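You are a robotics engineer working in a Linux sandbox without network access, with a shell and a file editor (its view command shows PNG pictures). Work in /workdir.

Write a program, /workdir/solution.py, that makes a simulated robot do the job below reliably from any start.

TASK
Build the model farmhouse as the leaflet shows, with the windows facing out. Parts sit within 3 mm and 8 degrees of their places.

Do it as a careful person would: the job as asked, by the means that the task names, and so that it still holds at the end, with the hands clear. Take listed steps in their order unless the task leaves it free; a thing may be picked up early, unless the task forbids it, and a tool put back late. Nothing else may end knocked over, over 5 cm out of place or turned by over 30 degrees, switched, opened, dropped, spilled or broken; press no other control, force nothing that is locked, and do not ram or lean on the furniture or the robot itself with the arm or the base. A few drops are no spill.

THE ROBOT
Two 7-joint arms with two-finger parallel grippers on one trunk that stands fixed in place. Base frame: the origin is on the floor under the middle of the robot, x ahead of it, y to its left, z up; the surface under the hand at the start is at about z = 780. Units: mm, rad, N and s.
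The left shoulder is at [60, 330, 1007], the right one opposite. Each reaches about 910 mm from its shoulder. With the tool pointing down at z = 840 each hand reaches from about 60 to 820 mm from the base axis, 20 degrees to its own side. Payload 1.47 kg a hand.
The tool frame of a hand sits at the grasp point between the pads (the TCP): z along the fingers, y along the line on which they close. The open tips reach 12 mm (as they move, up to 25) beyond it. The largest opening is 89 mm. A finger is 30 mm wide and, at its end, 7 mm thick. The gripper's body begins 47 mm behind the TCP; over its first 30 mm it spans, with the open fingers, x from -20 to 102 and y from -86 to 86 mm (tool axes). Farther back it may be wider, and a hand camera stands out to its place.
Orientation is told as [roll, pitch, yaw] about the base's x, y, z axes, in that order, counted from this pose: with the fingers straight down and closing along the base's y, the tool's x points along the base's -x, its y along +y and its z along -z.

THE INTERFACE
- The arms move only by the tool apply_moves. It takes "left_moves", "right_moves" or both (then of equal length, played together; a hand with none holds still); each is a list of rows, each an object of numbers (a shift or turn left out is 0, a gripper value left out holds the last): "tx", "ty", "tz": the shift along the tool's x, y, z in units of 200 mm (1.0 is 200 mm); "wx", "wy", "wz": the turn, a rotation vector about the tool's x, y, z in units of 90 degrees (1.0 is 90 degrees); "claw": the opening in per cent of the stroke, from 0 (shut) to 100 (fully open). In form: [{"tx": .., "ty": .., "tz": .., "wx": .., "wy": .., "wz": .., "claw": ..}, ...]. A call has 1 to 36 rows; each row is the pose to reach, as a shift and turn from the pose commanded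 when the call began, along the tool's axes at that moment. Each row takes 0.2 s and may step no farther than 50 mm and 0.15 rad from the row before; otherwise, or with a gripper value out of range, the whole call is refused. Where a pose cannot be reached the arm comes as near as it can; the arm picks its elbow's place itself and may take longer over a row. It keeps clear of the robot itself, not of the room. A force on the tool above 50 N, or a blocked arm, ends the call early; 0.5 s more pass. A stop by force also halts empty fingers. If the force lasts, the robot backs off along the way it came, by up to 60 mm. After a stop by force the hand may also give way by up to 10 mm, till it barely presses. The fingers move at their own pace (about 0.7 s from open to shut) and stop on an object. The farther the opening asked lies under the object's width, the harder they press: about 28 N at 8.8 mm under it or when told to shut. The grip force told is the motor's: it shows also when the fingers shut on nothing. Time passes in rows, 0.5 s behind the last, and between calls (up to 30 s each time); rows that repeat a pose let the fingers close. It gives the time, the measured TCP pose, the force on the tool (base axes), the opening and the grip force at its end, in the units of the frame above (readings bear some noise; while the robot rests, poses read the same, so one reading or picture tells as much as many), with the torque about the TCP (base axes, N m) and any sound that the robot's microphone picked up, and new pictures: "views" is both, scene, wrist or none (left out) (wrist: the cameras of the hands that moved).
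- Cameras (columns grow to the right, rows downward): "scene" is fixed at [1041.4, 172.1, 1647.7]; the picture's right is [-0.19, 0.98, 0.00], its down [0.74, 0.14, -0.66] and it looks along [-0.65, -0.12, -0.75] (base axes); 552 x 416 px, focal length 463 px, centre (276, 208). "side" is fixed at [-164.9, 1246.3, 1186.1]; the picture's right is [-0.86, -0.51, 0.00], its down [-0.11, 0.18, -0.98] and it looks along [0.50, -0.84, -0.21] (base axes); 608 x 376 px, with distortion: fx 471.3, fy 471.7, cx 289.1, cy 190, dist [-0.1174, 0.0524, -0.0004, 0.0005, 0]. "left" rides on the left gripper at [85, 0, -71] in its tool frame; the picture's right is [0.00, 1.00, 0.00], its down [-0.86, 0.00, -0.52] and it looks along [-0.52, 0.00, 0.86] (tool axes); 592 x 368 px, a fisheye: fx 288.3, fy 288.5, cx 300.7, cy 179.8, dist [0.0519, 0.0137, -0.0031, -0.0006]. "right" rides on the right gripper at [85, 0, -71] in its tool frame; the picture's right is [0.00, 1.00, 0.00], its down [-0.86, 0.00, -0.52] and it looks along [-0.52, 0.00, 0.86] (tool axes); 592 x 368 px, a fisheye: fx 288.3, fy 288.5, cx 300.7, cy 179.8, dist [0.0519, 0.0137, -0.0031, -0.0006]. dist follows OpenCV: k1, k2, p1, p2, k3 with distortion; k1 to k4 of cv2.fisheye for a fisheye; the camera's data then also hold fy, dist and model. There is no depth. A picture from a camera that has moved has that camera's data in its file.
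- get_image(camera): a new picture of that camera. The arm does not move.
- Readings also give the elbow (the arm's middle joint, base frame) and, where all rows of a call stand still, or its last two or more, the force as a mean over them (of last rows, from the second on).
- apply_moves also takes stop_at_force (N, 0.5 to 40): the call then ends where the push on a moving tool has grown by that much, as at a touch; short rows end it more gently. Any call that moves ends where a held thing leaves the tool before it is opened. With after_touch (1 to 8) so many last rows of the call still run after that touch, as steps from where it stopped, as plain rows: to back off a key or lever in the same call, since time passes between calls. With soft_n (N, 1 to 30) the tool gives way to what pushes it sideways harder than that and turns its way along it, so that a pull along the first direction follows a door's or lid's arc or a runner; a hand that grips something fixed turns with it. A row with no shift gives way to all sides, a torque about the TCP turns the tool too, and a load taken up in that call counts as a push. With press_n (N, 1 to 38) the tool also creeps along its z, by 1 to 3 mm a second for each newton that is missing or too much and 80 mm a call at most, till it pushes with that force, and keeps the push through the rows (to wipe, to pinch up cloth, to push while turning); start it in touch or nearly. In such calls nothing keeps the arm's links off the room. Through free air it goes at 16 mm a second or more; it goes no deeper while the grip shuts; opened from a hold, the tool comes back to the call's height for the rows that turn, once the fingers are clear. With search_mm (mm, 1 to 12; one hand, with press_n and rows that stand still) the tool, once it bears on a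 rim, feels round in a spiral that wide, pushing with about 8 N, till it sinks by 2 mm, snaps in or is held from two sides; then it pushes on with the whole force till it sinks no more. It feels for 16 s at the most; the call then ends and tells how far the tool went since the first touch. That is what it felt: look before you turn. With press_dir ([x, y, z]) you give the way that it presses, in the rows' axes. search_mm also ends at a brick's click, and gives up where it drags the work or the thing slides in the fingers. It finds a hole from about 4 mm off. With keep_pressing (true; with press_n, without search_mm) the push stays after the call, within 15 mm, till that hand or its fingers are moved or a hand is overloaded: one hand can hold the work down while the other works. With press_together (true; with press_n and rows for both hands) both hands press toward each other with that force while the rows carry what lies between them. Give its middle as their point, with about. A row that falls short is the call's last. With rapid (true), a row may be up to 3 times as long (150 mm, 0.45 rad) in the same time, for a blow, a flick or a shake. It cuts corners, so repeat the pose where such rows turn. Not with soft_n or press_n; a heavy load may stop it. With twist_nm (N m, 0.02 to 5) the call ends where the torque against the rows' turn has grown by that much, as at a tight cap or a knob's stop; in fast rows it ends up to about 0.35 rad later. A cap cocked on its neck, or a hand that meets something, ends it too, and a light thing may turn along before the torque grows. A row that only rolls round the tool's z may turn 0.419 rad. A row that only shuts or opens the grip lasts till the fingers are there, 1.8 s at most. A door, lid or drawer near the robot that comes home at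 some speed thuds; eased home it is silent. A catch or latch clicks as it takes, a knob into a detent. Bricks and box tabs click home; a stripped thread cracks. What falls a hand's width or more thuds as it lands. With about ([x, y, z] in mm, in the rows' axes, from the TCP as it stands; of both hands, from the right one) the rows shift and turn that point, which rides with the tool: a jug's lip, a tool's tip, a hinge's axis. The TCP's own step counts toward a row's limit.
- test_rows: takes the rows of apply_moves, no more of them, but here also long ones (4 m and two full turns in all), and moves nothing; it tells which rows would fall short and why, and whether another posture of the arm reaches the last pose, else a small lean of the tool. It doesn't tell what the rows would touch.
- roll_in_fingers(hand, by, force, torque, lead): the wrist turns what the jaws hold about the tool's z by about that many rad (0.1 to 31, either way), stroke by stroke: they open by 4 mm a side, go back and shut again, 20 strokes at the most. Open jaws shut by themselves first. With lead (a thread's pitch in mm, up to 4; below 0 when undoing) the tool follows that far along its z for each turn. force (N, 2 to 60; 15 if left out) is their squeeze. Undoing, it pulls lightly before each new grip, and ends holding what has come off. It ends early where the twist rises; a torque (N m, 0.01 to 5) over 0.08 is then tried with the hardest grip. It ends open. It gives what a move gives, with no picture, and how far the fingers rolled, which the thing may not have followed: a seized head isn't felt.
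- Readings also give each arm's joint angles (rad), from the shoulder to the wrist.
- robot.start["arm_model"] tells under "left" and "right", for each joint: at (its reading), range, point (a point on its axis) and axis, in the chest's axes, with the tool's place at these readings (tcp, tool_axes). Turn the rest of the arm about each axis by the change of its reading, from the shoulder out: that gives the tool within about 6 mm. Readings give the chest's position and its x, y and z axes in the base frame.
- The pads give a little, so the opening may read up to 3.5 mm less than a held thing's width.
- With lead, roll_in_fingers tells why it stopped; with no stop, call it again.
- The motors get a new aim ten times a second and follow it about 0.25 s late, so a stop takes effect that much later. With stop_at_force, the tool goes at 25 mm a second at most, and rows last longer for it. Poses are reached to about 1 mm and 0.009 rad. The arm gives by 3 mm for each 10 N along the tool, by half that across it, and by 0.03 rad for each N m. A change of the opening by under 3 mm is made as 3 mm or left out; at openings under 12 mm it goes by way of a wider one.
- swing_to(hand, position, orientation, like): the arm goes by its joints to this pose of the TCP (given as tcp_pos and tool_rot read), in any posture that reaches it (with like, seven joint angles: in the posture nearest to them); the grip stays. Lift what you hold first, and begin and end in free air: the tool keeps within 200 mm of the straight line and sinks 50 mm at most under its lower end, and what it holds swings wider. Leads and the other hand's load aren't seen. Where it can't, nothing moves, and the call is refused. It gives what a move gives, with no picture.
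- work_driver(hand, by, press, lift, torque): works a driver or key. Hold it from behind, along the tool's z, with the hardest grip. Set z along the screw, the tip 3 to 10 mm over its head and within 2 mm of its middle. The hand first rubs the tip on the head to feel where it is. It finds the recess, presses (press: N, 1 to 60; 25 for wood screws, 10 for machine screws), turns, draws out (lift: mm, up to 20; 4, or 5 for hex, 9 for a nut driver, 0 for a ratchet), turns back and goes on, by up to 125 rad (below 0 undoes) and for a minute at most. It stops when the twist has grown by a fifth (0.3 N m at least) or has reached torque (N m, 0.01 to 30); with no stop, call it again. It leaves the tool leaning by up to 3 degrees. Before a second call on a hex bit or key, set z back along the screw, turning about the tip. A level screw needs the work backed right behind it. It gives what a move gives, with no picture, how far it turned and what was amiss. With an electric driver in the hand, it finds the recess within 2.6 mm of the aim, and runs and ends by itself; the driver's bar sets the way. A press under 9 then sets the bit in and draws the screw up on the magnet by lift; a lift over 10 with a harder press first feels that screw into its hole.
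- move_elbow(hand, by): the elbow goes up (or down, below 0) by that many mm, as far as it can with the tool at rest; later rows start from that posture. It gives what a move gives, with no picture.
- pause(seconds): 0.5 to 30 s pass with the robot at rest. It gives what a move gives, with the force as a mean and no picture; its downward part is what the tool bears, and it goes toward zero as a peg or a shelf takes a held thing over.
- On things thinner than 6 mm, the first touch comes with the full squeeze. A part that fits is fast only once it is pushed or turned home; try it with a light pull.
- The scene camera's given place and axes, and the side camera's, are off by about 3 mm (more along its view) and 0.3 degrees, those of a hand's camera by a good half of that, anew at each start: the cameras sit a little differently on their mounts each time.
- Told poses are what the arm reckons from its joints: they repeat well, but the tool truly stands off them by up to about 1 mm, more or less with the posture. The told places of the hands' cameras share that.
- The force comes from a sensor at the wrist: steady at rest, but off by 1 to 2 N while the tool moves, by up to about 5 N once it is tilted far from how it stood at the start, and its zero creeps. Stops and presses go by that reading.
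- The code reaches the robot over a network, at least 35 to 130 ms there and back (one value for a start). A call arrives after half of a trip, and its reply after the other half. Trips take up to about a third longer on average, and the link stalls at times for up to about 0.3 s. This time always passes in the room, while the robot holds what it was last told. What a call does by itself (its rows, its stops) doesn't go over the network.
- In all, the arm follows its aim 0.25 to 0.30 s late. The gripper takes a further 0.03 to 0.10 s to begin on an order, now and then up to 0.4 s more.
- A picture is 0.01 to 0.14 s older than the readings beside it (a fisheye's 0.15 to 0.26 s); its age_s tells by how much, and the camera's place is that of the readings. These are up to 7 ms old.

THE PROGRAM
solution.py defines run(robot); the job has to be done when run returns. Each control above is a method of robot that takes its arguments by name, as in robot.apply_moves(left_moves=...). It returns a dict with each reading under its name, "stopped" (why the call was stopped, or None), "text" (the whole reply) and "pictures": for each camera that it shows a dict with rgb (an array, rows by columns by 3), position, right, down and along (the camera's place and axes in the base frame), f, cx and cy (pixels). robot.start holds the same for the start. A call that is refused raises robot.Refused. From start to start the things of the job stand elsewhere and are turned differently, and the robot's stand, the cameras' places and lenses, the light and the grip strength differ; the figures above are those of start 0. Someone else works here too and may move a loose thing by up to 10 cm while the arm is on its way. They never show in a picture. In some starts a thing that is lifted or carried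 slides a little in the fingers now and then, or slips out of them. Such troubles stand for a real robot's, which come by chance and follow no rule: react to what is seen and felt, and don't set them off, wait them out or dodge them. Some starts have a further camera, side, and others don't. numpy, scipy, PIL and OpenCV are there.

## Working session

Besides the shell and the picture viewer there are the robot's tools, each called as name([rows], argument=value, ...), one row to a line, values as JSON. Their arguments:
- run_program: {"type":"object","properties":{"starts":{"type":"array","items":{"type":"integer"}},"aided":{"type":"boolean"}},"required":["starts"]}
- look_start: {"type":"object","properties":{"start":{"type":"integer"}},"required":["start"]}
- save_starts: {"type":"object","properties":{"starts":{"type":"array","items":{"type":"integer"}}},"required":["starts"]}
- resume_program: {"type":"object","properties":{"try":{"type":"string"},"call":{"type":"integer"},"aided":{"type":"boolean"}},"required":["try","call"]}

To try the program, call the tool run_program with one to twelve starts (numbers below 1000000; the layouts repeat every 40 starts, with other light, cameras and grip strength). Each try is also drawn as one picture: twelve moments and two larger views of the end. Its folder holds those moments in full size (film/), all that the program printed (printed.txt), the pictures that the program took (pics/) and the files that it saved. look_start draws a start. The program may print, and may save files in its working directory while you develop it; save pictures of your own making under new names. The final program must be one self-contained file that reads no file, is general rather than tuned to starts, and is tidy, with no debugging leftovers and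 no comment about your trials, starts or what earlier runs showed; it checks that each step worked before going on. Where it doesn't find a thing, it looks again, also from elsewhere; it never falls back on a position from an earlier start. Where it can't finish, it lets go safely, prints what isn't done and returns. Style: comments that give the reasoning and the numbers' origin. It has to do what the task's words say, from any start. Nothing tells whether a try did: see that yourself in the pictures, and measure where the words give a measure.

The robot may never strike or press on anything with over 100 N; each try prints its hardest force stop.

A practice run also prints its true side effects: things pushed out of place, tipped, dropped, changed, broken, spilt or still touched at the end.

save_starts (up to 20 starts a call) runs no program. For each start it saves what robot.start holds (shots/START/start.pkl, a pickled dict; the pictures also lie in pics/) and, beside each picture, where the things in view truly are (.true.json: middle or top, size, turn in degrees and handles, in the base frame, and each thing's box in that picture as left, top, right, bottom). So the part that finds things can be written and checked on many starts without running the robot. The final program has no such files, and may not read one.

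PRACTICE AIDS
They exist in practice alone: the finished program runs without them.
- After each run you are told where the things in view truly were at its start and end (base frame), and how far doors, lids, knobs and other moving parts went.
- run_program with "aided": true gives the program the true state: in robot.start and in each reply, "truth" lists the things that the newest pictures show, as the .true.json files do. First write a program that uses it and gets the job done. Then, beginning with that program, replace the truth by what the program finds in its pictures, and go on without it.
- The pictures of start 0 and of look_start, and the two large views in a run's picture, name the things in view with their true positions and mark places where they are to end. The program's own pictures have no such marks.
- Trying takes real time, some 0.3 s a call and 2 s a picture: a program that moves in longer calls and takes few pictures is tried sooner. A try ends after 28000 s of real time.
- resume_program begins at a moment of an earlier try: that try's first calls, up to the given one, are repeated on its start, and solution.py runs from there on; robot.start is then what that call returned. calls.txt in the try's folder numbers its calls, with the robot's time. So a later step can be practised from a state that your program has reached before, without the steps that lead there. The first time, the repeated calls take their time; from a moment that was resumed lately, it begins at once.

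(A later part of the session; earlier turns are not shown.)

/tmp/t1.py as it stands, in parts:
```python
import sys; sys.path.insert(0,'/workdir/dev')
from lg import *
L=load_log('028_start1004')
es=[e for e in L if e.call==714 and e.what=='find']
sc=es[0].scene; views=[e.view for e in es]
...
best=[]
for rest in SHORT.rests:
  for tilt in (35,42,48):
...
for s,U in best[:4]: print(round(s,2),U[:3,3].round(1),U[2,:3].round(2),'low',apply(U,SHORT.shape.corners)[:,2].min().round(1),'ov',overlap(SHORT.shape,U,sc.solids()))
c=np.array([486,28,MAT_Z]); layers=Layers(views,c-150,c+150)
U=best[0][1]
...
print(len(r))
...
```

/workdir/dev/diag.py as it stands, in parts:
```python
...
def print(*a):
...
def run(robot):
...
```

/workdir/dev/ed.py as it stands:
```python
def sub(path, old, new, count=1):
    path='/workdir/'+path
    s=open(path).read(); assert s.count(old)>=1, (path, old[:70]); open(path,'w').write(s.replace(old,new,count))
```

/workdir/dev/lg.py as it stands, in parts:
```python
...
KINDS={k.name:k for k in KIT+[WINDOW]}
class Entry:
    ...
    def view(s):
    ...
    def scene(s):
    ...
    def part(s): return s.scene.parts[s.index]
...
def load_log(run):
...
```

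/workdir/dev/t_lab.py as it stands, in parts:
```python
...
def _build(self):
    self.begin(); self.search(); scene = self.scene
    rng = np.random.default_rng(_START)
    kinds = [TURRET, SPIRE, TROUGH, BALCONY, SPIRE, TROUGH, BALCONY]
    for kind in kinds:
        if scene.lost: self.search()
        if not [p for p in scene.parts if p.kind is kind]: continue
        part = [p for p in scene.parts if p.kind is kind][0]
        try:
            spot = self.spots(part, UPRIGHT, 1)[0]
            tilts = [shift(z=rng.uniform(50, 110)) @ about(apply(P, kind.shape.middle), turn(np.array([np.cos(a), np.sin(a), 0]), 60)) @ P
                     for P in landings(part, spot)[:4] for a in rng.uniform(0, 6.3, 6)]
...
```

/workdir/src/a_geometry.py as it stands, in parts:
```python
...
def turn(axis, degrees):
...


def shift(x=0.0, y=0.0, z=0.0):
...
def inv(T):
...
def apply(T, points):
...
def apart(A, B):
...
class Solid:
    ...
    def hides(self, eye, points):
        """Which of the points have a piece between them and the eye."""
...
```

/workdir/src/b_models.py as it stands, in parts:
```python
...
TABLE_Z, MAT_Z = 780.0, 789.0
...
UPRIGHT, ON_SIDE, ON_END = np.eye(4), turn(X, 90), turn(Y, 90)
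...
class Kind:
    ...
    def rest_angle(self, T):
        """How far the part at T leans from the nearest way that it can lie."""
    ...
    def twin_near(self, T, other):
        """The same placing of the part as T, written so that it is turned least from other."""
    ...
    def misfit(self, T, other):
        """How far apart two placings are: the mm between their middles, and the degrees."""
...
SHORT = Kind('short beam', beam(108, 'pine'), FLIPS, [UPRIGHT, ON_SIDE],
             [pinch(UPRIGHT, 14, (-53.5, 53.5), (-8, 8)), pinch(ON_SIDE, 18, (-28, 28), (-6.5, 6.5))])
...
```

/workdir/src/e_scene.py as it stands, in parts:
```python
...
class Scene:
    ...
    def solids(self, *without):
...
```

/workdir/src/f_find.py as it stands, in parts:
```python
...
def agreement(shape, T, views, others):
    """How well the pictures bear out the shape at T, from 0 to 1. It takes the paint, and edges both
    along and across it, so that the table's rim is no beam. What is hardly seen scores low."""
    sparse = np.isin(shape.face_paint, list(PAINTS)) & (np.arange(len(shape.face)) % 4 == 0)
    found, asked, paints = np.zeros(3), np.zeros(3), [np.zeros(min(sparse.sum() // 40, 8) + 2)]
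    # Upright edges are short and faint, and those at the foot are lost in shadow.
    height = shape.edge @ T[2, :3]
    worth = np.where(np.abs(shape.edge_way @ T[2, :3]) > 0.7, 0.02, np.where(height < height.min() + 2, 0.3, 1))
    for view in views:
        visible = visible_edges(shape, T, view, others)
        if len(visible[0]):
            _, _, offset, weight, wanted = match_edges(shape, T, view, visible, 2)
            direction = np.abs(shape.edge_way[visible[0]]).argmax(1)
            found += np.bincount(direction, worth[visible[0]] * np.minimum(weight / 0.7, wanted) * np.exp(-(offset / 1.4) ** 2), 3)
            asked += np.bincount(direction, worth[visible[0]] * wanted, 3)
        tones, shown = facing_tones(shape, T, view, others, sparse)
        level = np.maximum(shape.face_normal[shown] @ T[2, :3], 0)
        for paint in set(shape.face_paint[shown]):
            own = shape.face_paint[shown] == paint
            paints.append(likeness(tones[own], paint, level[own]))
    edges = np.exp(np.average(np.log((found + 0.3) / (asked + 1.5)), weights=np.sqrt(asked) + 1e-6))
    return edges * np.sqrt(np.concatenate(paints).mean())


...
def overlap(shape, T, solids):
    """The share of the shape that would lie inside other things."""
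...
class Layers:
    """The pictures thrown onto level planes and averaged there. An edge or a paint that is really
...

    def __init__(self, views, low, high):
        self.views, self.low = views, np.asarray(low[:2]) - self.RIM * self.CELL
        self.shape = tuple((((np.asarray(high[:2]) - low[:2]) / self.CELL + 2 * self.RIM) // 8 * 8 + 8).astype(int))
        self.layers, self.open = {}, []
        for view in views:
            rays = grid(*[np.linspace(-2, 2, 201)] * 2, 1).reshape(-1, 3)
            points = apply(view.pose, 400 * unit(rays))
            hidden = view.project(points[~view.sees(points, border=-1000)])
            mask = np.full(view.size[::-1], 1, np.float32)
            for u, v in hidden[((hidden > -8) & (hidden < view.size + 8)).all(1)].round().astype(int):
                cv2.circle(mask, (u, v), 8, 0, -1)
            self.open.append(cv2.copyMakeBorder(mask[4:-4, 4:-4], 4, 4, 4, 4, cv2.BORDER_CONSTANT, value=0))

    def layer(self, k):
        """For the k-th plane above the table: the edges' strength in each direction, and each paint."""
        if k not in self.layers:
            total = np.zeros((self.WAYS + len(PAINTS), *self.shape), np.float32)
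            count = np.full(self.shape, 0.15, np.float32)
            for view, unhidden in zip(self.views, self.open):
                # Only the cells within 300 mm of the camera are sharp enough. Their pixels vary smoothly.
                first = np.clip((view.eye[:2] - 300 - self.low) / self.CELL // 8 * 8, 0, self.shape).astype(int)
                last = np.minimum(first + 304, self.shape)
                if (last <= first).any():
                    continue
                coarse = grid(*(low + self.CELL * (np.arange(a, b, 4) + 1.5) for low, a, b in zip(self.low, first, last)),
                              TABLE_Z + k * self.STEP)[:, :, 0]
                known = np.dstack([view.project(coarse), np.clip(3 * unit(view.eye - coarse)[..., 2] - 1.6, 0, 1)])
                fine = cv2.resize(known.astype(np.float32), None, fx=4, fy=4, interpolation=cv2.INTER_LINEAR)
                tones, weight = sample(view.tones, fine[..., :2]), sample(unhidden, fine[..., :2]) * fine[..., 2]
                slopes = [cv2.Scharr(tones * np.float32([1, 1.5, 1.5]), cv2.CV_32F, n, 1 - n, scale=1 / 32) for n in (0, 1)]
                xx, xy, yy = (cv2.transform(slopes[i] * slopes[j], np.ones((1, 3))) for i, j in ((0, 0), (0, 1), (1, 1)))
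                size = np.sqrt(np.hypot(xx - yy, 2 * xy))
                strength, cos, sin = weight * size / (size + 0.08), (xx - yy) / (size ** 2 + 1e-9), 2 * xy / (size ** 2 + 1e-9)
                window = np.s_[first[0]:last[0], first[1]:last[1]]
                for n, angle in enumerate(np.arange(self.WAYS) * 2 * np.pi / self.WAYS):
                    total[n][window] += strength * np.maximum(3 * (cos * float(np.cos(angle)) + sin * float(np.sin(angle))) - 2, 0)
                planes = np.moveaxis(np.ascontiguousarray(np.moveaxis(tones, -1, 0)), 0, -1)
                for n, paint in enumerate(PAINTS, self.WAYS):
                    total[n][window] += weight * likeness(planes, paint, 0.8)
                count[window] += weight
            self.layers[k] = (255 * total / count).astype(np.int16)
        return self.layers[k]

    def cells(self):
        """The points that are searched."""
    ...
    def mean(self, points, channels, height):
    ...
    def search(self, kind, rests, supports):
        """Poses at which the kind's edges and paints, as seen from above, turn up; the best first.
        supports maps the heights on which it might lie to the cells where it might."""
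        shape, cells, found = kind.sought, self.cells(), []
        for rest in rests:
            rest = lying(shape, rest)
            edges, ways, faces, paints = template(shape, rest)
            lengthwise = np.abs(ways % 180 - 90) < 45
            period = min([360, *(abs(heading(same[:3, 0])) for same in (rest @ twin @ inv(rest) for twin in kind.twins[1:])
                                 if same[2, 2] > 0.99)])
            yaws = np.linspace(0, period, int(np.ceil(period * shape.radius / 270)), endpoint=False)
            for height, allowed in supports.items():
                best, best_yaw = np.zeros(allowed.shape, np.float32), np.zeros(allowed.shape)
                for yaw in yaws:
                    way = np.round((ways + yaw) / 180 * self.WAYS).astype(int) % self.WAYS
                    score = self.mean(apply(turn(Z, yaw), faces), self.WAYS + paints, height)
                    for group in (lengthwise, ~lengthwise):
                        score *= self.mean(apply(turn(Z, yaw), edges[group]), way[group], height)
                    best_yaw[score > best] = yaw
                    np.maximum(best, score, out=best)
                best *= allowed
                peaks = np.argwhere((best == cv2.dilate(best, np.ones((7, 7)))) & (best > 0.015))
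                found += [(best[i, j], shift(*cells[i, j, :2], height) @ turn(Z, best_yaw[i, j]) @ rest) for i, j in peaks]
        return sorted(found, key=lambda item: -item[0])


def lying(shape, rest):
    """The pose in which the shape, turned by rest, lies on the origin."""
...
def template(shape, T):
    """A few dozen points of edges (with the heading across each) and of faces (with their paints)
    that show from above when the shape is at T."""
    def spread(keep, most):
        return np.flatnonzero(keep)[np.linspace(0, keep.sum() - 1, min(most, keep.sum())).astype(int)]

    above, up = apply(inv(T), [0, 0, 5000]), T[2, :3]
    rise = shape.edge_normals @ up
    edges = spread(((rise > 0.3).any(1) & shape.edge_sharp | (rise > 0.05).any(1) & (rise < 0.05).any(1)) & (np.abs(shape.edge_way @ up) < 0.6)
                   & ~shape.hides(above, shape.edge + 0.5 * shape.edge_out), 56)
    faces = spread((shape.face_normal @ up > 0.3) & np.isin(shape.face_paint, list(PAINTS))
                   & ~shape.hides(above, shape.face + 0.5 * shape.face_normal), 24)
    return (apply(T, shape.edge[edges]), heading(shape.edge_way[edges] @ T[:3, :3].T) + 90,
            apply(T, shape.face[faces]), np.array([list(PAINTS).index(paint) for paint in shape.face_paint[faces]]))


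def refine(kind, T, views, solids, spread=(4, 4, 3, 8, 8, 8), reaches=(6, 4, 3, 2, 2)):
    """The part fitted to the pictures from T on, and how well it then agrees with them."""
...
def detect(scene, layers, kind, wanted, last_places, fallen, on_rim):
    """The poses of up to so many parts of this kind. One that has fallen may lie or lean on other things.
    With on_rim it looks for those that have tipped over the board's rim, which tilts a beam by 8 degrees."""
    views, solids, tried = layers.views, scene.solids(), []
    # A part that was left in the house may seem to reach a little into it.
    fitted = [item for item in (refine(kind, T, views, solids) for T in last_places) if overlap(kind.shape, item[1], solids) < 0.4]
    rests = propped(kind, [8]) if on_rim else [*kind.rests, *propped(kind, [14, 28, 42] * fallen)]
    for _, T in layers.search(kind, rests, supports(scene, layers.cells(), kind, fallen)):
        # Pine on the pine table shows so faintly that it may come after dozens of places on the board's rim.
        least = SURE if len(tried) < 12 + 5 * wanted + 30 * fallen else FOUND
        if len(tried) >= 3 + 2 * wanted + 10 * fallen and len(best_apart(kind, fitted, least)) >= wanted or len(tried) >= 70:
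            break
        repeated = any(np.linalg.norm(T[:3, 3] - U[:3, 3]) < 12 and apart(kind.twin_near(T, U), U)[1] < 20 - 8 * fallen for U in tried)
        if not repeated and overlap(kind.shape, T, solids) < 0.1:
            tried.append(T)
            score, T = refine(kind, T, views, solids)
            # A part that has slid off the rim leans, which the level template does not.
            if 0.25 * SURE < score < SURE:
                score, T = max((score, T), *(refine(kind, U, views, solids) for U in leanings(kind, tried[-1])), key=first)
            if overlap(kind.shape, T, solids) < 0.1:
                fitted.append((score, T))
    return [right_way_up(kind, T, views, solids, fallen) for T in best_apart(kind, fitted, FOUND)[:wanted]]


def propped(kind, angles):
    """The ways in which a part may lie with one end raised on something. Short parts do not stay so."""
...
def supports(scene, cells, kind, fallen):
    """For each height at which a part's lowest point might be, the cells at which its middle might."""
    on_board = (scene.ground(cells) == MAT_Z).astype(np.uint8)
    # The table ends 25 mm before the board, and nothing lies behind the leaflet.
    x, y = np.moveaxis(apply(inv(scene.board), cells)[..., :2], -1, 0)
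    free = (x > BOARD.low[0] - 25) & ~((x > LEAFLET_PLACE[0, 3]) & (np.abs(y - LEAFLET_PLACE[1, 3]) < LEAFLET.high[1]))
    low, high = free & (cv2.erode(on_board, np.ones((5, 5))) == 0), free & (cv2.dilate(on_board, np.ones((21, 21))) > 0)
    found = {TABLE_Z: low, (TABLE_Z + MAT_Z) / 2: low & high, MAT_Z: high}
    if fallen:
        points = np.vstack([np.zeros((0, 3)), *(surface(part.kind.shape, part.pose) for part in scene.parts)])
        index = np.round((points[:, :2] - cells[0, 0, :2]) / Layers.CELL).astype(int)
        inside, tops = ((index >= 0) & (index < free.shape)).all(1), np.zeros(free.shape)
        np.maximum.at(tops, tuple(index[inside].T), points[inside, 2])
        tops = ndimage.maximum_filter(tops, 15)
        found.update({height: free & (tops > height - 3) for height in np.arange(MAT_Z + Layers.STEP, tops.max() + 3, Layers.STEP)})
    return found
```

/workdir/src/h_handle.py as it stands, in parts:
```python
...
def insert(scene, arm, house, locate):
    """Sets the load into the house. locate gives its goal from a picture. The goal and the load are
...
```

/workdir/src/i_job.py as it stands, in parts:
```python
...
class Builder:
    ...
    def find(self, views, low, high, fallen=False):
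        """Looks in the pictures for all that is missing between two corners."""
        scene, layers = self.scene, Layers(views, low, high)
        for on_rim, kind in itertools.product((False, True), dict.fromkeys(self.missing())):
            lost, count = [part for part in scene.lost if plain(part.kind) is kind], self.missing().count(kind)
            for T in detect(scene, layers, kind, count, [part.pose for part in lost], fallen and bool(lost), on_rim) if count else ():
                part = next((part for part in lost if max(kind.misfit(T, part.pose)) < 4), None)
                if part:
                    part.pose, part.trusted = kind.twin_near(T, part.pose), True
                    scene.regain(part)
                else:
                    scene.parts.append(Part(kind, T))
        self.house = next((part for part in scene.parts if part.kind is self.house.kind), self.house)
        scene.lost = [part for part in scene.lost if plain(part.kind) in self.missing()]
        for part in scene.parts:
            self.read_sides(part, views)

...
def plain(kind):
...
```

```bash
cd /workdir && python - <<'E'
import sys; sys.path.insert(0,'dev')
from ed import sub
sub('src/f_find.py', """    low, high = free & (cv2.erode(on_board, np.ones((5, 5))) == 0), free & (cv2.dilate(on_board, np.ones((21, 21))) > 0)
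""", """    # A fallen beam may lean on the house with its foot on the table, and so have its middle well over the board.
    low = free & (cv2.erode(on_board, np.ones((41, 41) if fallen else (5, 5))) == 0)
    high = free & (cv2.dilate(on_board, np.ones((21, 21))) > 0)
""")
E
python /tmp/t1.py | tail -7; cat src/c_view.py
```

```text
0.4 [539.8  34.4 821.9] [-0.71  0.7  -0.01] low 779.1 ov 0.016666666666666666
3932
2923 0.017 7 19 [534.  38. 820.] 0.16 0.17083333333333334
3108 0.017 13 19 [546.  34. 811.] 0.21 0.03333333333333333
3176 0.017 9 17 [546.  34. 816.] 0.25 0.020833333333333332
3506 0.016 15 32 [544.  32. 808.] 0.2 0.0875
[0.11, 0.065, 0.059, 0.053, 0.052, 0.05, 0.049, 0.047, 0.046, 0.045]
# ----------------------------------------------------------------------------------------------
# Pictures, and fitting a shape's edges to them.
# ----------------------------------------------------------------------------------------------
class View:
    """One picture of a hand camera that stood at pose. blockers are the (solid, pose) pairs of
    the hand and its load, which may stand in the picture. cast is the camera's colour cast."""

    def __init__(self, picture, pose, blockers=(), cast=(0, 0, 0)):
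        self.pose, self.blockers, self.cast = pose, list(blockers), np.float32(cast)
        self.focal = np.array([picture['f'], picture['fy']])
        self.centre = np.array([picture['cx'], picture['cy']])
        self.dist = np.array(picture['dist'])
        self.rgb = np.asarray(picture['rgb'])
        self.size = np.array(self.rgb.shape[1::-1])
        self.smooth = cv2.GaussianBlur(self.rgb.astype(np.float32), (0, 0), 0.7)
        self.slopes = [cv2.Scharr(self.smooth, cv2.CV_32F, 1 - k, k, scale=1 / 32) for k in (0, 1)]

    @property
    def eye(self):
        return self.pose[:3, 3]

    def tones(self):
        """The picture in the terms of PAINTS, with the mat's usual tone taken off."""
        mix = np.float32([[1 / 3, 1, 0], [1 / 3, -1, 1], [1 / 3, 0, -1]])
        return np.log(self.smooth + 8) @ mix - np.float32([4.65, -0.22, 0.2]) - self.cast

    def project(self, points):
        """OpenCV's fisheye model."""
        q = (points - self.eye) @ self.pose[:3, :3]
        off_axis = np.maximum(np.hypot(q[..., 0], q[..., 1]), 1e-9)
        angle = np.minimum(np.arctan2(off_axis, q[..., 2]), 1.5)
        a2, k = angle * angle, self.dist
        scale = angle * (1 + a2 * (k[0] + a2 * (k[1] + a2 * (k[2] + a2 * k[3])))) / off_axis
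        return q[..., :2] * scale[..., None] * self.focal + self.centre

    def sees(self, points, others=(), border=4):
        pixels = self.project(points)
        seen = ((pixels > border) & (pixels < self.size - 1 - border)).all(-1)
        for solid, T in [*self.blockers, *others]:
            if seen.any():
                back = inv(T)
                seen[seen] = ~solid.hides(apply(back, self.eye), apply(back, points[seen]))
        return seen


def sample(image, pixels):
    flat = pixels.reshape(len(pixels), -1, 2).astype(np.float32)
    values = cv2.remap(image, flat, None, cv2.INTER_LINEAR, borderMode=cv2.BORDER_REPLICATE)
    return values.reshape(pixels.shape[:-1] + image.shape[2:])


def visible_edges(shape, T, view, others):
    """The edge samples that should show in the picture, and which of them lie on the outline."""
    to_eye = apply(inv(T), view.eye) - shape.edge
    distance = np.linalg.norm(to_eye, axis=1, keepdims=True)
    facing = np.einsum('ifk,ik->if', shape.edge_normals, to_eye / distance)
    front = (facing > 0) & shape.edge_bare
    outline = front.sum(1) == 1
    # The two edges of a face that looks under 2.5 px wide blur into one: keep the outer one only.
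    sliver = (front & (facing * shape.edge_widths * view.focal[0] / distance < 2.5)).any(1)
    index = np.flatnonzero(outline | (front.all(1) & shape.edge_sharp & ~sliver))
    lifted = apply(T, shape.edge[index] + 0.4 * shape.edge_out[index])
    index = index[view.sees(lifted, [(shape, T), *others])]
    return index, outline[index], (sliver & shape.edge_sharp)[index]


def match_edges(shape, T, view, visible, reach):
    """Looks across each visible edge sample, up to reach px, for the picture's edge. Gives the
    points, how many px they move across the edge per mm, the px to go, a weight of 0 to 1, and
    the weight that a perfect edge would have there."""
    index, outline, sliver = visible
    points = apply(T, shape.edge[index])
    pixels = view.project(points)
    per_mm = (view.project(points[:, None] + 0.1 * np.eye(3)) - pixels[:, None]) / 0.1
    along = np.einsum('ik,ikj->ij', shape.edge_way[index] @ T[:3, :3].T, per_mm)
    end_on = np.linalg.norm(along, axis=1) < 0.2 * np.linalg.norm(per_mm, axis=(1, 2))
    along = unit(along)
    across = along[:, ::-1] * [1, -1]
    steps = np.arange(-np.ceil(reach) - 1, np.ceil(reach) + 1.1, 0.5)
    grid = (pixels[:, None, None] + steps[:, None, None] * across[:, None, None]
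            + np.array([-1.0, 1.0])[:, None] * along[:, None, None])
    dx, dy = (sample(slope, grid).mean(2) for slope in view.slopes)
    slope_across = np.linalg.norm(dx * across[:, None, :1] + dy * across[:, None, 1:], axis=2)
    slope_along = np.linalg.norm(dx * along[:, None, :1] + dy * along[:, None, 1:], axis=2)
    # Contrast counts against the local brightness, so that dark parts and dim rooms score alike.
    light = sample(view.smooth, grid[:, :, 0]).mean(2) + 30
    contrast = np.maximum(slope_across - 1.5 * slope_along - 1.0, 0) / light
    before, here, after = slope_across[:, :-2], slope_across[:, 1:-1], slope_across[:, 2:]
    strength = np.where((here >= before) & (here > after), contrast[:, 1:-1], 0)
    strength = strength / (strength + 0.04)
    best = (strength * np.exp(-(steps[1:-1] / reach) ** 2)).argmax(1)
    a, b, c, strength = (v[np.arange(len(best)), best] for v in (before, here, after, strength))
    offset = steps[1:-1][best] + 0.25 * (a - c) / np.minimum(a - 2 * b + c, -1e-6) * (strength > 0)
    wanted = np.where(outline, 1, 0.6) * np.where(sliver, 0.4, 1) * ~end_on
    return points, np.einsum('ikj,ij->ik', per_mm, across), offset, strength * wanted, wanted


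def twist_rows(points, per_mm, origin):
    """How the edge offsets change with a nudge about origin."""
    return np.hstack([per_mm, np.cross(points - origin, per_mm)])




def fit(body, T, views, others, spread, reaches=(8, 5, 3, 2, 2), frame=None):
    """Moves a rigid body, a list of (shape, pose in the body), from T till its edges lie on those
    in the pictures. spread is how far T may be off: three shifts and three turns, along the axes
    of frame (by default the base's axes, through the body's middle)."""
    frame = shift(*apply(T @ body[0][1], body[0][0].middle)) if frame is None else frame
    stiffness = 1 / np.concatenate([spread[:3], np.radians(spread[3:])]) ** 2
    axes, held, moved = np.kron(np.eye(2), frame[:3, :3]), inv(frame) @ T, np.zeros(6)
    for count, reach in enumerate(reaches):
        placed = [(shape, T @ local) for shape, local in body]
        if count % 3 == 0:
            visible = [[visible_edges(*item, view, [*others, *placed[:k], *placed[k + 1:]]) for view in views]
                       for k, item in enumerate(placed)]
        normal, pull = np.diag(stiffness), -stiffness * moved
        for item, by_view in zip(placed, visible):
            for view, edges in zip(views, by_view):
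                if len(edges[0]):
                    points, per_mm, offset, weight, _ = match_edges(*item, view, edges, reach)
                    weight = weight / (1 + (offset / (0.35 * reach)) ** 2)
                    rows = twist_rows(points, per_mm, frame[:3, 3] + axes[:3, :3] @ moved[:3]) @ axes
                    normal += rows.T @ (rows * weight[:, None])
                    pull += rows.T @ (weight * offset)
        moved += np.linalg.solve(normal, pull)
        T = nudge(frame, axes @ moved) @ held
    return T


def calibrate(picture, gap):
    """The camera's true place on its mount, from where its picture shows the fingers' outline."""
    view, both, links = View(picture, CAMERA), Shape(fingers(gap), 1.5), Solid(linkage(gap))
    # The mount is off by about 1 mm across the view, 1.7 mm along it, and 0.1 degrees.
    stiffness, moved = 1 / np.array([1, 1, 1.7, 0.002, 0.002, 0.002]) ** 2, np.zeros(6)
    for reach in (7, 5, 4, 3, 2, 2, 1.5, 1.5):
        view.pose = CAMERA @ nudge(UPRIGHT, moved)
        index, outline, _ = visible_edges(both, UPRIGHT, view, [(links, UPRIGHT)])
        behind = both.edge[index] + 0.6 * both.edge_out[index]
        behind += 60 * unit(behind - view.eye)
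        keep = outline & ~both.hides(view.eye, behind) & ~links.hides(view.eye, behind)
        points, per_mm, offset, weight, _ = match_edges(both, UPRIGHT, view, (index[keep], True, False), reach)
        weight = 4 * weight / (1 + (offset / (0.35 * reach)) ** 2)
        rows = -twist_rows(points, per_mm, view.eye) @ np.kron(np.eye(2), CAMERA[:3, :3])
        moved += np.linalg.solve(rows.T @ (rows * weight[:, None]) + np.diag(stiffness),
                                 rows.T @ (weight * offset) - stiffness * moved)
    return nudge(UPRIGHT, moved)
```

```bash
cd /workdir && sed -n 60,207p src/a_geometry.py
```

```text
    out = T.copy()
    out[:3, :3] = cv2.Rodrigues(np.asarray(step[3:], float))[0] @ T[:3, :3]
    out[:3, 3] += step[:3]
    return out


def difference(A, B):
    """The step that nudges B onto A."""
    return np.concatenate([A[:3, 3] - B[:3, 3], rotvec(A[:3, :3] @ B[:3, :3].T)])


def apart(A, B):
    step = difference(A, B)
    return np.linalg.norm(step[:3]), np.degrees(np.linalg.norm(step[3:]))


def about(point, R):
    """The turn R, made about a point."""
    return shift(*point) @ R @ shift(*-np.asarray(point))


def grid(*axes):
    """All points of the grid over these axes; the last index runs over the coordinates."""
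    return np.stack(np.meshgrid(*axes, indexing='ij'), -1).astype(float)


def heading(v):
    return np.degrees(np.arctan2(v[..., 1], v[..., 0]))


def box(x, y, z, paint):
    """A single number stands for a range that is even about zero."""
    ranges = [(-r, r) if np.isscalar(r) else r for r in (x, y, z)]
    return np.array(list(itertools.product(*ranges)), float), paint


def prism(outline_xz, y, paint):
    ends = (-y, y) if np.isscalar(y) else y
    return np.array([(x, e, z) for x, z in outline_xz for e in ends], float), paint


def lathe(profile_rz, paint, x=0.0, y=0.0, sides=20):
    angles = np.arange(sides) * 2 * np.pi / sides
    return np.array([(x + r * np.cos(a), y + r * np.sin(a), z)
                     for r, z in profile_rz for a in angles]), paint


def posed(T, pieces):
    return [(apply(T, corners), paint) for corners, paint in pieces]


class Solid:
    """A union of convex pieces, each given as (corners, paint), for ray and distance queries."""

    def __init__(self, pieces):
        self.pieces = pieces
        self.hulls = [ConvexHull(corners) for corners, _ in pieces]
        planes = [h.equations[np.unique(h.equations.round(4) + 0.0, axis=0, return_index=True)[1]]
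                  for h in self.hulls]
        self.starts = np.cumsum([0] + [len(p) for p in planes[:-1]])
        self.planes = np.vstack(planes).astype(np.float32)
        self.corners = np.vstack([corners for corners, _ in pieces])
        self.low, self.high = self.corners.min(0), self.corners.max(0)
        self.middle = (self.low + self.high) / 2
        self.radius = np.linalg.norm(self.corners - self.middle, axis=1).max()

    def gaps(self, points):
        """Distance of each point from each piece (below 0 inside; too small off a corner)."""
        heights = self.planes[:, :3] @ points.T.astype(np.float32) + self.planes[:, 3:]
        return np.maximum.reduceat(heights, self.starts).T

    def hides(self, eye, points):
        """Which of the points have a piece between them and the eye."""
        hidden = np.zeros(len(points), bool)
        rays = points - eye
        nearest = np.clip(rays @ (self.middle - eye) / dot(rays, rays), 0, 1)
        close = np.linalg.norm(eye + nearest[:, None] * rays - self.middle, axis=1) < self.radius
        if close.any():
            slope = self.planes[:, :3] @ rays[close].T.astype(np.float32)
            slope[np.abs(slope) < 1e-6] = 1e-6
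            crossing = -(self.planes[:, :3] @ eye.astype(np.float32) + self.planes[:, 3])[:, None] / slope
            enter = np.maximum.reduceat(np.where(slope < 0, crossing, 0), self.starts)
            leave = np.minimum.reduceat(np.where(slope > 0, crossing, 1), self.starts)
            hidden[close] = (np.maximum(enter, 0) < np.minimum(leave, 1)).any(0)
        return hidden


class Shape(Solid):
    """A solid with sample points on its edges (to fit it to pictures) and on its faces."""

    def __init__(self, pieces, spacing=2.5):
        super().__init__(pieces)
        self.paints = np.array([paint for _, paint in pieces])
        self._sample_edges(spacing)
        self._sample_faces(spacing)

    def _cover(self, points, owner):
        """The other piece that each point lies in, or -1."""
        gaps = self.gaps(points)
        gaps[np.arange(len(points)), owner] = 1
        return np.where(gaps.min(1) < 0, gaps.argmin(1), -1)

    def _sample_edges(self, spacing):
        rows, first = [], 0
        for k, hull in enumerate(self.hulls):
            for i, j in {(min(i, j), max(i, j)) for i, near in enumerate(hull.neighbors) for j in near}:
                normals = hull.equations[[i, j], :3]
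                if normals[0] @ normals[1] > 0.9999:
                    continue
                a, b = np.intersect1d(hull.simplices[i], hull.simplices[j])
                along = hull.points[b] - hull.points[a]
                inward, widths = [], []
                for plane, other in ((hull.equations[i], normals[1]), (hull.equations[j], normals[0])):
                    way = unit(np.cross(plane[:3], along))
                    inward.append(-way if way @ other > 0 else way)
                    face = hull.points[np.abs(hull.points @ plane[:3] + plane[3]) < 1e-3]
                    widths.append(((face - hull.points[a]) @ inward[-1]).max())
                count = max(1, round(np.linalg.norm(along) / spacing))
                rows += [(first + a, first + b, (n + 0.5) / count, k, normals, inward, widths) for n in range(count)]
            first += len(hull.points)
        a, b, share, owner, normals, inward, widths = map(np.array, zip(*rows))
        points = self.corners[a] + share[:, None] * (self.corners[b] - self.corners[a])
        # An edge shows where both its faces lie bare, or where one runs into another paint.
        cover = np.stack([self._cover(points + 0.1 * normals[:, f] + 0.15 * inward[:, f], owner) for f in (0, 1)], 1)
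        bare = cover < 0
        seam = (bare.sum(1) == 1) & (self.paints[cover.max(1)] != self.paints[owner])
        keep = bare.all(1) | seam
        self.edge, self.edge_way = points[keep], unit(self.corners[b] - self.corners[a])[keep]
        self.edge_normals, self.edge_widths, self.edge_bare = normals[keep], widths[keep], bare[keep]
        self.edge_out = unit(((normals + inward * seam[:, None, None]) * bare[..., None]).sum(1))[keep]
        self.edge_sharp = dot(normals[:, 0], normals[:, 1])[keep] < np.cos(np.radians(33))

    def _sample_faces(self, spacing):
        random = np.random.default_rng(0)
        points, normals, owner = [], [], []
        for k, hull in enumerate(self.hulls):
            corners = hull.points[hull.simplices]
            area = np.linalg.norm(np.cross(corners[:, 1] - corners[:, 0], corners[:, 2] - corners[:, 0]), axis=1) / 2
            count = int(area.sum() / (1.2 * spacing) ** 2) + 4
            face = np.searchsorted(np.cumsum(area), (np.arange(count) + 0.5) / count * area.sum())
            points.append(np.einsum('ij,ijk->ik', random.dirichlet((1, 1, 1), count), corners[face]))
            normals.append(hull.equations[face, :3])
            owner.append(np.full(count, k))
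        points, normals, owner = map(np.concatenate, (points, normals, owner))
        keep = self._cover(points + 0.1 * normals, owner) < 0
        self.face, self.face_normal, self.face_paint = points[keep], normals[keep], self.paints[owner[keep]]
```

```bash
cd /workdir && python - <<'E'
import sys; sys.path.insert(0,'dev')
from ed import sub
sub('src/f_find.py', """    at a plane's height falls on the same cell from all pictures; all else is smeared.\"\"\"""",
"""    at a plane's height falls on the same cell from all pictures; all else is smeared. A picture
    has no say on the cells that its own hand or one of the blockers (solid, pose) hides.\"\"\"""")
sub('src/f_find.py', """    def __init__(self, views, low, high):
        self.views, self.low = views, np.asarray(low[:2]) - self.RIM * self.CELL
""", """    def __init__(self, views, low, high, blockers):
        self.views, self.blockers, self.low = views, blockers, np.asarray(low[:2]) - self.RIM * self.CELL
""")
sub('src/f_find.py', """                fine = cv2.resize(known""", """                for solid, T in self.blockers:
                    hidden = solid.hides(apply(inv(T), view.eye), apply(inv(T), coarse.reshape(-1, 3) + 3 * Z))
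                    known[hidden.reshape(coarse.shape[:2]), 2] = 0
                fine = cv2.resize(known""")
sub('src/i_job.py', """        scene, layers = self.scene, Layers(views, low, high)
""", """        scene = self.scene
        layers = Layers(views, low, high, [(part.kind.shape, part.pose) for part in scene.parts if part is self.house])
""")
E
sed -i 's/layers=Layers(views,c-150,c+150)/t=time.process_time(); layers=Layers(views,c-150,c+150,sc.solids()[1:2])/' /tmp/t1.py; echo "print(time.process_time()-t)" >> /tmp/t1.py; python /tmp/t1.py | tail -9
```

```text
668 0.021 8 17 [548.  34. 820.] 0.26 0.016666666666666666
1051 0.018 15 32 [544.  32. 808.] 0.2 0.0875
1085 0.018 19 32 [544.  30. 804.] 0.17 0.1125
1331 0.017 16 17 [528.  36. 834.] 0.2 0.10833333333333334
1392 0.017 16 17 [526.  38. 829.] 0.16 0.1
1749 0.015 16 32 [524.  34. 826.] 0.12 0.17916666666666667
1797 0.015 18 32 [524.  38. 831.] 0.11 0.1125
[0.11, 0.062, 0.052, 0.048, 0.046, 0.043, 0.042, 0.04, 0.039, 0.038]
15.727705076
```

```bash
cd /workdir && cat >> /tmp/t1.py <<'E'
for rest in propped(SHORT,[42]):
    R=lying(SHORT.shape,rest); edges,ways,faces,paints=template(SHORT.shape,R)
    print('rest up',R[2,:3].round(2),len(edges),len(faces),(np.abs(ways%180-90)<45).sum())
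    for yaw in (-2,178):
        T=shift(540,35,780)@turn(Z,yaw)@R
        if SHORT.misfit(T,U)[1]<20:
            print(' yaw',yaw,SHORT.misfit(T,U)); i,j=np.round((np.array([540,35])-layers.cells()[0,0,:2])/2).astype(int)
            way=np.round((ways+yaw)/180*8).astype(int)%8; lw=np.abs(ways%180-90)<45
            for h in (780,784.5):
                print('  ',[layers.mean(apply(turn(Z,yaw),p),c,h)[i-3:i+4,j-3:j+4].max().round(2) for p,c in ((faces,8+paints),(edges[lw],way[lw]),(edges[~lw],way[~lw]))])
E
python /tmp/t1.py | tail -12
```

```text
1085 0.018 19 32 [544.  30. 804.] 0.17 0.1125
1331 0.017 16 17 [528.  36. 834.] 0.2 0.10833333333333334
1392 0.017 16 17 [526.  38. 829.] 0.16 0.1
1749 0.015 16 32 [524.  34. 826.] 0.12 0.17916666666666667
1797 0.015 18 32 [524.  38. 831.] 0.11 0.1125
[0.11, 0.062, 0.052, 0.048, 0.046, 0.043, 0.042, 0.04, 0.039, 0.038]
16.153656816
rest up [0.67 0.   0.74] 49 24 0
rest up [0.67 0.74 0.  ] 48 24 0
 yaw 178 (np.float64(1.4870272348577287), np.float64(2.469917695211185))
   [np.float32(0.65), np.float32(0.0), np.float32(0.32)]
   [np.float32(0.61), np.float32(0.0), np.float32(0.32)]
```

```bash
cd /workdir && python - <<'E'
import sys; sys.path.insert(0,'dev')
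from ed import sub
sub('src/f_find.py', "(np.abs(shape.edge_way @ up) < 0.6)", "(np.abs(shape.edge_way @ up) < 0.8)")
sub('src/f_find.py', "np.abs(shape.edge_way @ T[2, :3]) > 0.7, 0.02", "np.abs(shape.edge_way @ T[2, :3]) > 0.8, 0.02")
E
cat >> /tmp/t1.py <<'E'
for blockers in ([],sc.solids()[1:2]):
    t=time.process_time(); r=detect(sc,Layers(views,c-150,c+150,blockers),SHORT,1,[],True,False); print([(T[:3,3].round(),round(refine(SHORT,T,views,sc.solids())[0],2)) for T in r],time.process_time()-t)
E
python /tmp/t1.py | tail -n +6 | cut -c1-150 | grep -v "^[0-9]\{3,4\} "
```

```text
2634
[0.11, 0.062, 0.052, 0.049, 0.046, 0.045, 0.043, 0.041, 0.04, 0.039]
17.138333246000002
rest up [0.67 0.   0.74] 56 24 42
rest up [0.67 0.74 0.  ] 56 24 40
 yaw 178 (np.float64(1.248407238262321), np.float64(3.549981948817143))
   [np.float32(0.65), np.float32(0.19), np.float32(0.31)]
   [np.float32(0.61), np.float32(0.18), np.float32(0.3)]
[] 15.751068915000001
[] 21.090210955000003
```

```bash
cd /workdir && cat > /tmp/t2.py <<'E'
import sys; sys.path.insert(0,'/workdir/dev')
from lg import *
L=load_log('028_start1004')
es=[e for e in L if e.call==714 and e.what=='find']
sc=es[0].scene; views=[e.view for e in es]
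U=refine(SHORT,shift(540,35,822)@turn(Z,-2)@turn(Y,44)@ON_SIDE,views,sc.solids())[1]
c=np.array([486,28,MAT_Z]); layers=Layers(views,c-150,c+150,sc.solids()[1:2])
r=layers.search(SHORT,[*SHORT.rests,*propped(SHORT,[14,28,42])],supports(sc,layers.cells(),SHORT,True))
n=0
for k,(s,T) in enumerate(r[:200]):
    ov=overlap(SHORT.shape,T,sc.solids()); d,a=SHORT.misfit(T,U)
    if ov<0.1:
        n+=1
        if n<40 or d<10: print(k,n,round(s,3),T[:3,3].round(),T[2,:3].round(2),'low %.0f'%apply(T,SHORT.shape.corners)[:,2].min(),'TRUE' if d<10 else '')
E
python /tmp/t2.py
```

```text
10 1 0.062 [452. -46. 925.] [0.47 0.   0.88] low 892 
12 2 0.059 [452. -46. 920.] [0.47 0.   0.88] low 888 
13 3 0.057 [444. -50. 933.] [0.47 0.88 0.  ] low 902 
16 4 0.053 [466. -48. 922.] [0.24 0.   0.97] low 902 
17 5 0.053 [442. -44. 925.] [0.67 0.   0.74] low 884 
18 6 0.053 [450. -48. 929.] [0.47 0.   0.88] low 897 
20 7 0.052 [450. -48. 928.] [0.47 0.88 0.  ] low 897 
24 8 0.051 [446. -44. 930.] [0.67 0.   0.74] low 888 
27 9 0.05 [442. -50. 934.] [0.47 0.   0.88] low 902 
28 10 0.05 [466. -48. 916.] [0.24 0.97 0.  ] low 897 
33 11 0.048 [450. -48. 934.] [0.47 0.   0.88] low 902 
34 12 0.048 [440. -50. 928.] [0.47 0.88 0.  ] low 897 
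38 13 0.047 [454. -44. 919.] [0.47 0.88 0.  ] low 888 
42 14 0.046 [438. -46. 925.] [0.47 0.   0.88] low 892 
43 15 0.046 [464. -42. 912.] [0.24 0.97 0.  ] low 892 
44 16 0.046 [466. -42. 921.] [0.24 0.97 0.  ] low 902 
46 17 0.045 [460. -50. 934.] [0.47 0.   0.88] low 902 
47 18 0.045 [462. -42. 907.] [0.24 0.97 0.  ] low 888 
49 19 0.045 [446. -50. 938.] [0.67 0.74 0.  ] low 897 
51 20 0.044 [454. -44. 925.] [0.67 0.   0.74] low 884 
53 21 0.044 [440. -48. 929.] [0.47 0.   0.88] low 897 
55 22 0.043 [462. -46. 925.] [0.47 0.   0.88] low 892 
62 23 0.043 [472. -50. 939.] [0.67 0.   0.74] low 897 
63 24 0.042 [450. -50. 939.] [0.67 0.   0.74] low 897 
72 25 0.041 [438. -48. 924.] [0.47 0.88 0.  ] low 892 
73 26 0.041 [452. -46. 934.] [0.67 0.   0.74] low 892 
75 27 0.041 [462. -40. 909.] [0.24 0.   0.97] low 888 
76 28 0.04 [452. -44. 924.] [0.47 0.88 0.  ] low 892 
78 29 0.04 [470. -52. 934.] [0.67 0.   0.74] low 892 
80 30 0.04 [456. -50. 933.] [0.47 0.88 0.  ] low 902 
81 31 0.04 [454. -46. 921.] [0.24 0.97 0.  ] low 902 
82 32 0.04 [466. -42. 919.] [0.47 0.88 0.  ] low 888 
85 33 0.04 [438. -44. 921.] [0.67 0.   0.74] low 879 
86 34 0.039 [456. -48. 929.] [0.67 0.74 0.  ] low 888 
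90 35 0.039 [464. -48. 918.] [0.24 0.   0.97] low 897 
92 36 0.039 [456. -48. 933.] [0.67 0.74 0.  ] low 892 
93 37 0.039 [444. -44. 929.] [0.67 0.74 0.  ] low 888 
102 38 0.038 [446. -44. 933.] [0.67 0.74 0.  ] low 892 
103 39 0.038 [454. -44. 922.] [0.24 0.   0.97] low 902 
```

```bash
cd /workdir && python - <<'E'
import sys; sys.path.insert(0,'dev')
from ed import sub
sub('src/f_find.py', """        repeated = any(np.linalg.norm(T[:3, 3] - U[:3, 3]) < 12 and apart(kind.twin_near(T, U), U)[1] < 20 - 8 * fallen for U in tried)
        if not repeated and overlap""", """        # A beam of the house casts a ghost into many planes; no one place is to use up all the tries.
        nearby = [U for U in tried if np.linalg.norm(T[:3, 3] - U[:3, 3]) < 30]
        repeated = any(np.linalg.norm(T[:3, 3] - U[:3, 3]) < 12 and apart(kind.twin_near(T, U), U)[1] < 20 - 8 * fallen for U in nearby)
        if not repeated and len(nearby) < 8 and overlap""")
E
cat > dev/tdet.py <<'E'
import sys; sys.path.insert(0,'/workdir/dev')
from lg import *
# tdet.py run[:call] ...: redoes each local search of these runs
for a in sys.argv[1:]:
    run,*calls=a.split(':'); L=load_log(run)
    for call in map(int,calls) if calls else sorted({e.call for e in L if e.what=='find'}):
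        E=[e for e in L if e.what=='find' and e.call==call]
        if len(E)>5 or not getattr(E[0],'lost',None): continue
        views=[e.view for e in E]; sc=E[0].scene; name,last,_=E[0].lost[0]
        if name in('house','base'): continue
        kind=plain(KINDS[name]); c=apply(last,kind.shape.middle); t=time.process_time()
        lay=Layers(views,c-150,c+150,[(p.kind.shape,p.pose) for p in sc.parts if p.kind.name in('house','base')])
        r=detect(sc,lay,kind,1,[last],True,False)
        old=[l.strip()[10:90] for l in open(f'/workdir/runs/{run}/diag.txt') if 'DETECT' in l and int(l.split('|')[1].split(']')[0])==call]
        print(run,call,name,*['%.2f %s %s'%(refine(kind,T,views,sc.solids())[0],apply(T,kind.shape.middle).round(),T[2,:3].round(2)) for T in r],'cpu %.0f'%(time.process_time()-t),'| was',old[-1:] ,flush=True)
E
(python dev/tdet.py 028_start1004:714:278:328:435:477:603 028_start1016 > /tmp/o1.txt 2>&1 &) ; python dev/tdet.py 028_start1028 028_start1015:763:775 027_start22 027_start27 > /tmp/o2.txt 2>&1; sleep 20; cat /tmp/o1.txt /tmp/o2.txt | cut -c1-230
```

```text
028_start1004 714 short beam cpu 23 | was [' DETECT short beam cpu 10']
028_start1004 278 short beam cpu 21 | was [' DETECT short beam cpu 5 0.54 at 486 28 862 up 0.09 1.00 -0.01']
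028_start1004 328 window beam 0.56 [463. 224. 797.] [0. 0. 1.] cpu 15 | was [' DETECT long beam cpu 12 0.56 at 463 224 797 up -0.00 -0.00 1.00']
028_start1004 435 window beam 0.54 [459. 259. 798.] [0. 0. 1.] cpu 9 | was [' DETECT long beam cpu 6 0.54 at 459 259 798 up -0.00 -0.00 1.00']
028_start1004 477 short beam 0.66 [524. 171. 796.] [-0.  1.  0.] cpu 14 | was [' DETECT short beam cpu 10 0.66 at 524 171 796 up 0.00 1.00 -0.00']
028_start1004 603 long beam 0.57 [361. 513. 786.] [0. 1. 0.] cpu 7 | was [' DETECT long beam cpu 5 0.57 at 361 513 786 up 0.00 1.00 0.00']
028_start1016 59 trough 0.57 [476. -68. 798.] [-0. -0.  1.] cpu 5 | was [' DETECT trough cpu 4 0.57 at 476 -68 798 up -0.00 -0.00 1.00']
028_start1016 101 balcony 0.54 [462. -69. 799.] [-0. -0.  1.] cpu 20 | was [' DETECT balcony cpu 16 0.54 at 462 -69 799 up -0.00 -0.00 1.00']
028_start1016 145 long beam 0.49 [458. 198. 804.] [-0.1   0.05  0.99] cpu 13 | was [' DETECT long beam cpu 11 0.49 at 458 198 804 up -0.10 0.05 0.99']
028_start1016 270 window beam 0.52 [484. 308. 798.] [0. 0. 1.] cpu 7 | was [' DETECT long beam cpu 6 0.52 at 484 308 798 up -0.00 -0.00 1.00']
028_start1016 445 gable 0.51 [479.  51. 911.] [ 0. -0.  1.] cpu 27 | was [' DETECT gable cpu 17 0.51 at 479 51 911 up 0.00 -0.00 1.00']
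028_start1016 510 roof 0.71 [ 518. -141.  821.] [0. 0. 1.] cpu 49 | was [' DETECT roof cpu 40 0.71 at 518 -141 821 up 0.00 0.00 1.00']
028_start1016 540 turret 0.46 [ 541. -136.  800.] [-0.  1.  0.] cpu 7 | was [' DETECT turret cpu 3 0.48 at 541 -136 800 up -0.00 1.00 0.00']
028_start1016 581 turret 0.44 [411. -90. 799.] [-0.5   0.87 -0.  ] cpu 11 | was [' DETECT turret cpu 3 0.46 at 411 -90 799 up -0.50 0.87 -0.00']
028_start1028 70 balcony 0.51 [252.  19. 802.] [-0.  0. -1.] cpu 20 | was [' DETECT balcony cpu 16 0.51 at 252 19 802 up -0.00 0.00 -1.00']
028_start1028 87 balcony 0.63 [274.  41. 800.] [-0. -0. -1.] cpu 17 | was [' DETECT balcony cpu 17 0.63 at 274 41 800 up -0.00 -0.00 -1.00']
028_start1028 165 long beam 0.51 [407. 143. 828.] [ 0.48 -0.01  0.88] cpu 14 | was [' DETECT long beam cpu 8 0.51 at 407 143 828 up 0.48 -0.01 0.88']
028_start1028 210 long beam 0.43 [449.  52. 851.] [-0. -0.  1.] cpu 19 | was [' DETECT long beam cpu 18 0.43 at 449 52 851 up -0.00 -0.00 1.00']
028_start1028 257 short beam 0.57 [429.  86. 863.] [-0.04 -0.28  0.96] cpu 15 | was [' DETECT short beam cpu 10 0.57 at 429 86 863 up -0.04 -0.28 0.96']
028_start1028 306 short beam 0.54 [413.  69. 860.] [-0.  0.  1.] cpu 14 | was [' DETECT short beam cpu 11 0.54 at 413 69 860 up -0.00 0.00 1.00']
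028_start1028 391 short beam 0.63 [351. -85. 799.] [-0.  0.  1.] cpu 13 | was [' DETECT short beam cpu 9 0.63 at 351 -85 799 up -0.00 0.00 1.00']
028_start1028 436 window beam 0.56 [415. 227. 811.] [0.22 0.01 0.98] cpu 16 | was [' DETECT long beam cpu 12 0.56 at 415 227 811 up 0.22 0.01 0.98']
028_start1028 485 window beam 0.58 [407. 169. 807.] [ 0.13 -0.07  0.99] cpu 17 | was [' DETECT long beam cpu 12 0.58 at 407 169 807 up 0.13 -0.07 0.99']
028_start1015 763 chimney 0.39 [ 523. -119.  793.] [0.11 0.99 0.06] cpu 29 | was [' DETECT chimney cpu 8 0.39 at 523 -119 793 up 0.11 0.99 0.06']
028_start1015 775 chimney cpu 22 | was [' DETECT chimney cpu 0']
027_start22 208 window beam 0.55 [522. 286. 799.] [ 0. -0.  1.] cpu 8 | was [' DETECT long beam cpu 8 0.55 at 522 286 799 up 0.00 -0.00 1.00']
027_start22 225 window beam 0.58 [490. 212. 797.] [-0. -0.  1.] cpu 8 | was [' DETECT long beam cpu 7 0.58 at 490 212 797 up -0.00 -0.00 1.00']
027_start27 289 long beam 0.59 [ 415. -145.  797.] [0. 0. 1.] cpu 18 | was [' DETECT long beam cpu 14 0.59 at 415 -145 797 up 0.00 0.00 1.00']
```

```bash
cd /workdir && cat >> /tmp/t2.py <<'E'
print('---')
tried=[]
for k,(s,T) in enumerate(r):
    nearby=[V for V in tried if np.linalg.norm(T[:3,3]-V[:3,3])<30]
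    rep=any(np.linalg.norm(T[:3,3]-V[:3,3])<12 and apart(SHORT.twin_near(T,V),V)[1]<12 for V in nearby)
    d,a=SHORT.misfit(T,U)
    ok=not rep and len(nearby)<8 and overlap(SHORT.shape,T,sc.solids())<0.1
    if ok: tried.append(T)
    if ok and len(tried)<70 and len(tried)>8 or d<10 and a<15: print(k,len(tried),ok,round(s,3),T[:3,3].round(),T[2,:3].round(2),'TRUE %.2f %.2f'%(overlap(SHORT.shape,T,sc.solids()),refine(SHORT,T,views,sc.solids())[0]) if d<10 else '')
    if k>1500: break
E
python /tmp/t2.py | sed -n '/---/,$p' | cut -c1-100 | awk 'NR%3==0 || /TRUE/'
```

```text
75 10 True 0.041 [462. -40. 909.] [0.24 0.   0.97] 
143 13 True 0.036 [418. -24. 900.] [0.24 0.   0.97] 
218 16 True 0.032 [430.  -2. 919.] [0.47 0.88 0.  ] 
268 19 True 0.031 [416. -36. 921.] [0.67 0.   0.74] 
320 22 True 0.029 [410.  -6. 889.] [0.47 0.   0.88] 
371 25 True 0.028 [486. -52. 925.] [0.67 0.   0.74] 
441 28 True 0.027 [464. -24. 904.] [0. 1. 0.] 
448 31 True 0.026 [414.   2. 925.] [0.67 0.   0.74] 
476 34 True 0.026 [546.  34. 811.] [0.47 0.88 0.  ] 
574 36 True 0.025 [542.  36. 821.] [0.67 0.74 0.  ] TRUE 0.03 0.45
578 37 True 0.025 [460.  50. 895.] [0.24 0.   0.97] 
637 40 True 0.024 [484.   0. 920.] [0.47 0.   0.88] 
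673 42 False 0.024 [536.  34. 830.] [0.67 0.74 0.  ] TRUE 0.06 0.21
715 45 True 0.023 [470.  -2. 924.] [0.47 0.88 0.  ] 
789 48 True 0.023 [444. -18. 942.] [0.67 0.74 0.  ] 
854 51 True 0.022 [434. -24. 884.] [0.67 0.74 0.  ] 
871 52 True 0.022 [538.  32. 822.] [0.67 0.   0.74] TRUE 0.05 0.24
916 53 False 0.021 [538.  34. 825.] [0.67 0.74 0.  ] TRUE 0.06 0.38
1006 56 True 0.021 [400. -16. 934.] [0.47 0.   0.88] 
1023 59 True 0.021 [500.   4. 911.] [0.67 0.74 0.  ] 
1053 62 True 0.02 [504.  12. 911.] [0.47 0.   0.88] 
1074 65 True 0.02 [408.  16. 907.] [0.67 0.   0.74] 
1104 68 True 0.02 [410.  26. 916.] [0.47 0.   0.88] 
```

```bash
cd /workdir && python - <<'E'
import sys; sys.path.insert(0,'dev')
from ed import sub
sub('src/f_find.py', """            for height, allowed in supports.items():
                best, best_yaw""", """            for height, allowed in supports.items():
                # Higher than the house's floor there is nothing to lean on steeply.
                if height > MAT_Z + 52 and kind.rest_angle(rest) > 20:
                    continue
                best, best_yaw""")
E
python dev/tdet.py 028_start1004:714 028_start1028:165:257 | cut -c1-200
```

```text
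028_start1004 714 short beam cpu 21 | was [' DETECT short beam cpu 10']
028_start1028 165 long beam 0.51 [407. 143. 828.] [ 0.48 -0.01  0.88] cpu 12 | was [' DETECT long beam cpu 8 0.51 at 407 143 828 up 0.48 -0.01 0.88']
028_start1028 257 short beam 0.57 [429.  86. 863.] [-0.04 -0.28  0.96] cpu 13 | was [' DETECT short beam cpu 10 0.57 at 429 86 863 up -0.04 -0.28 0.96']
```

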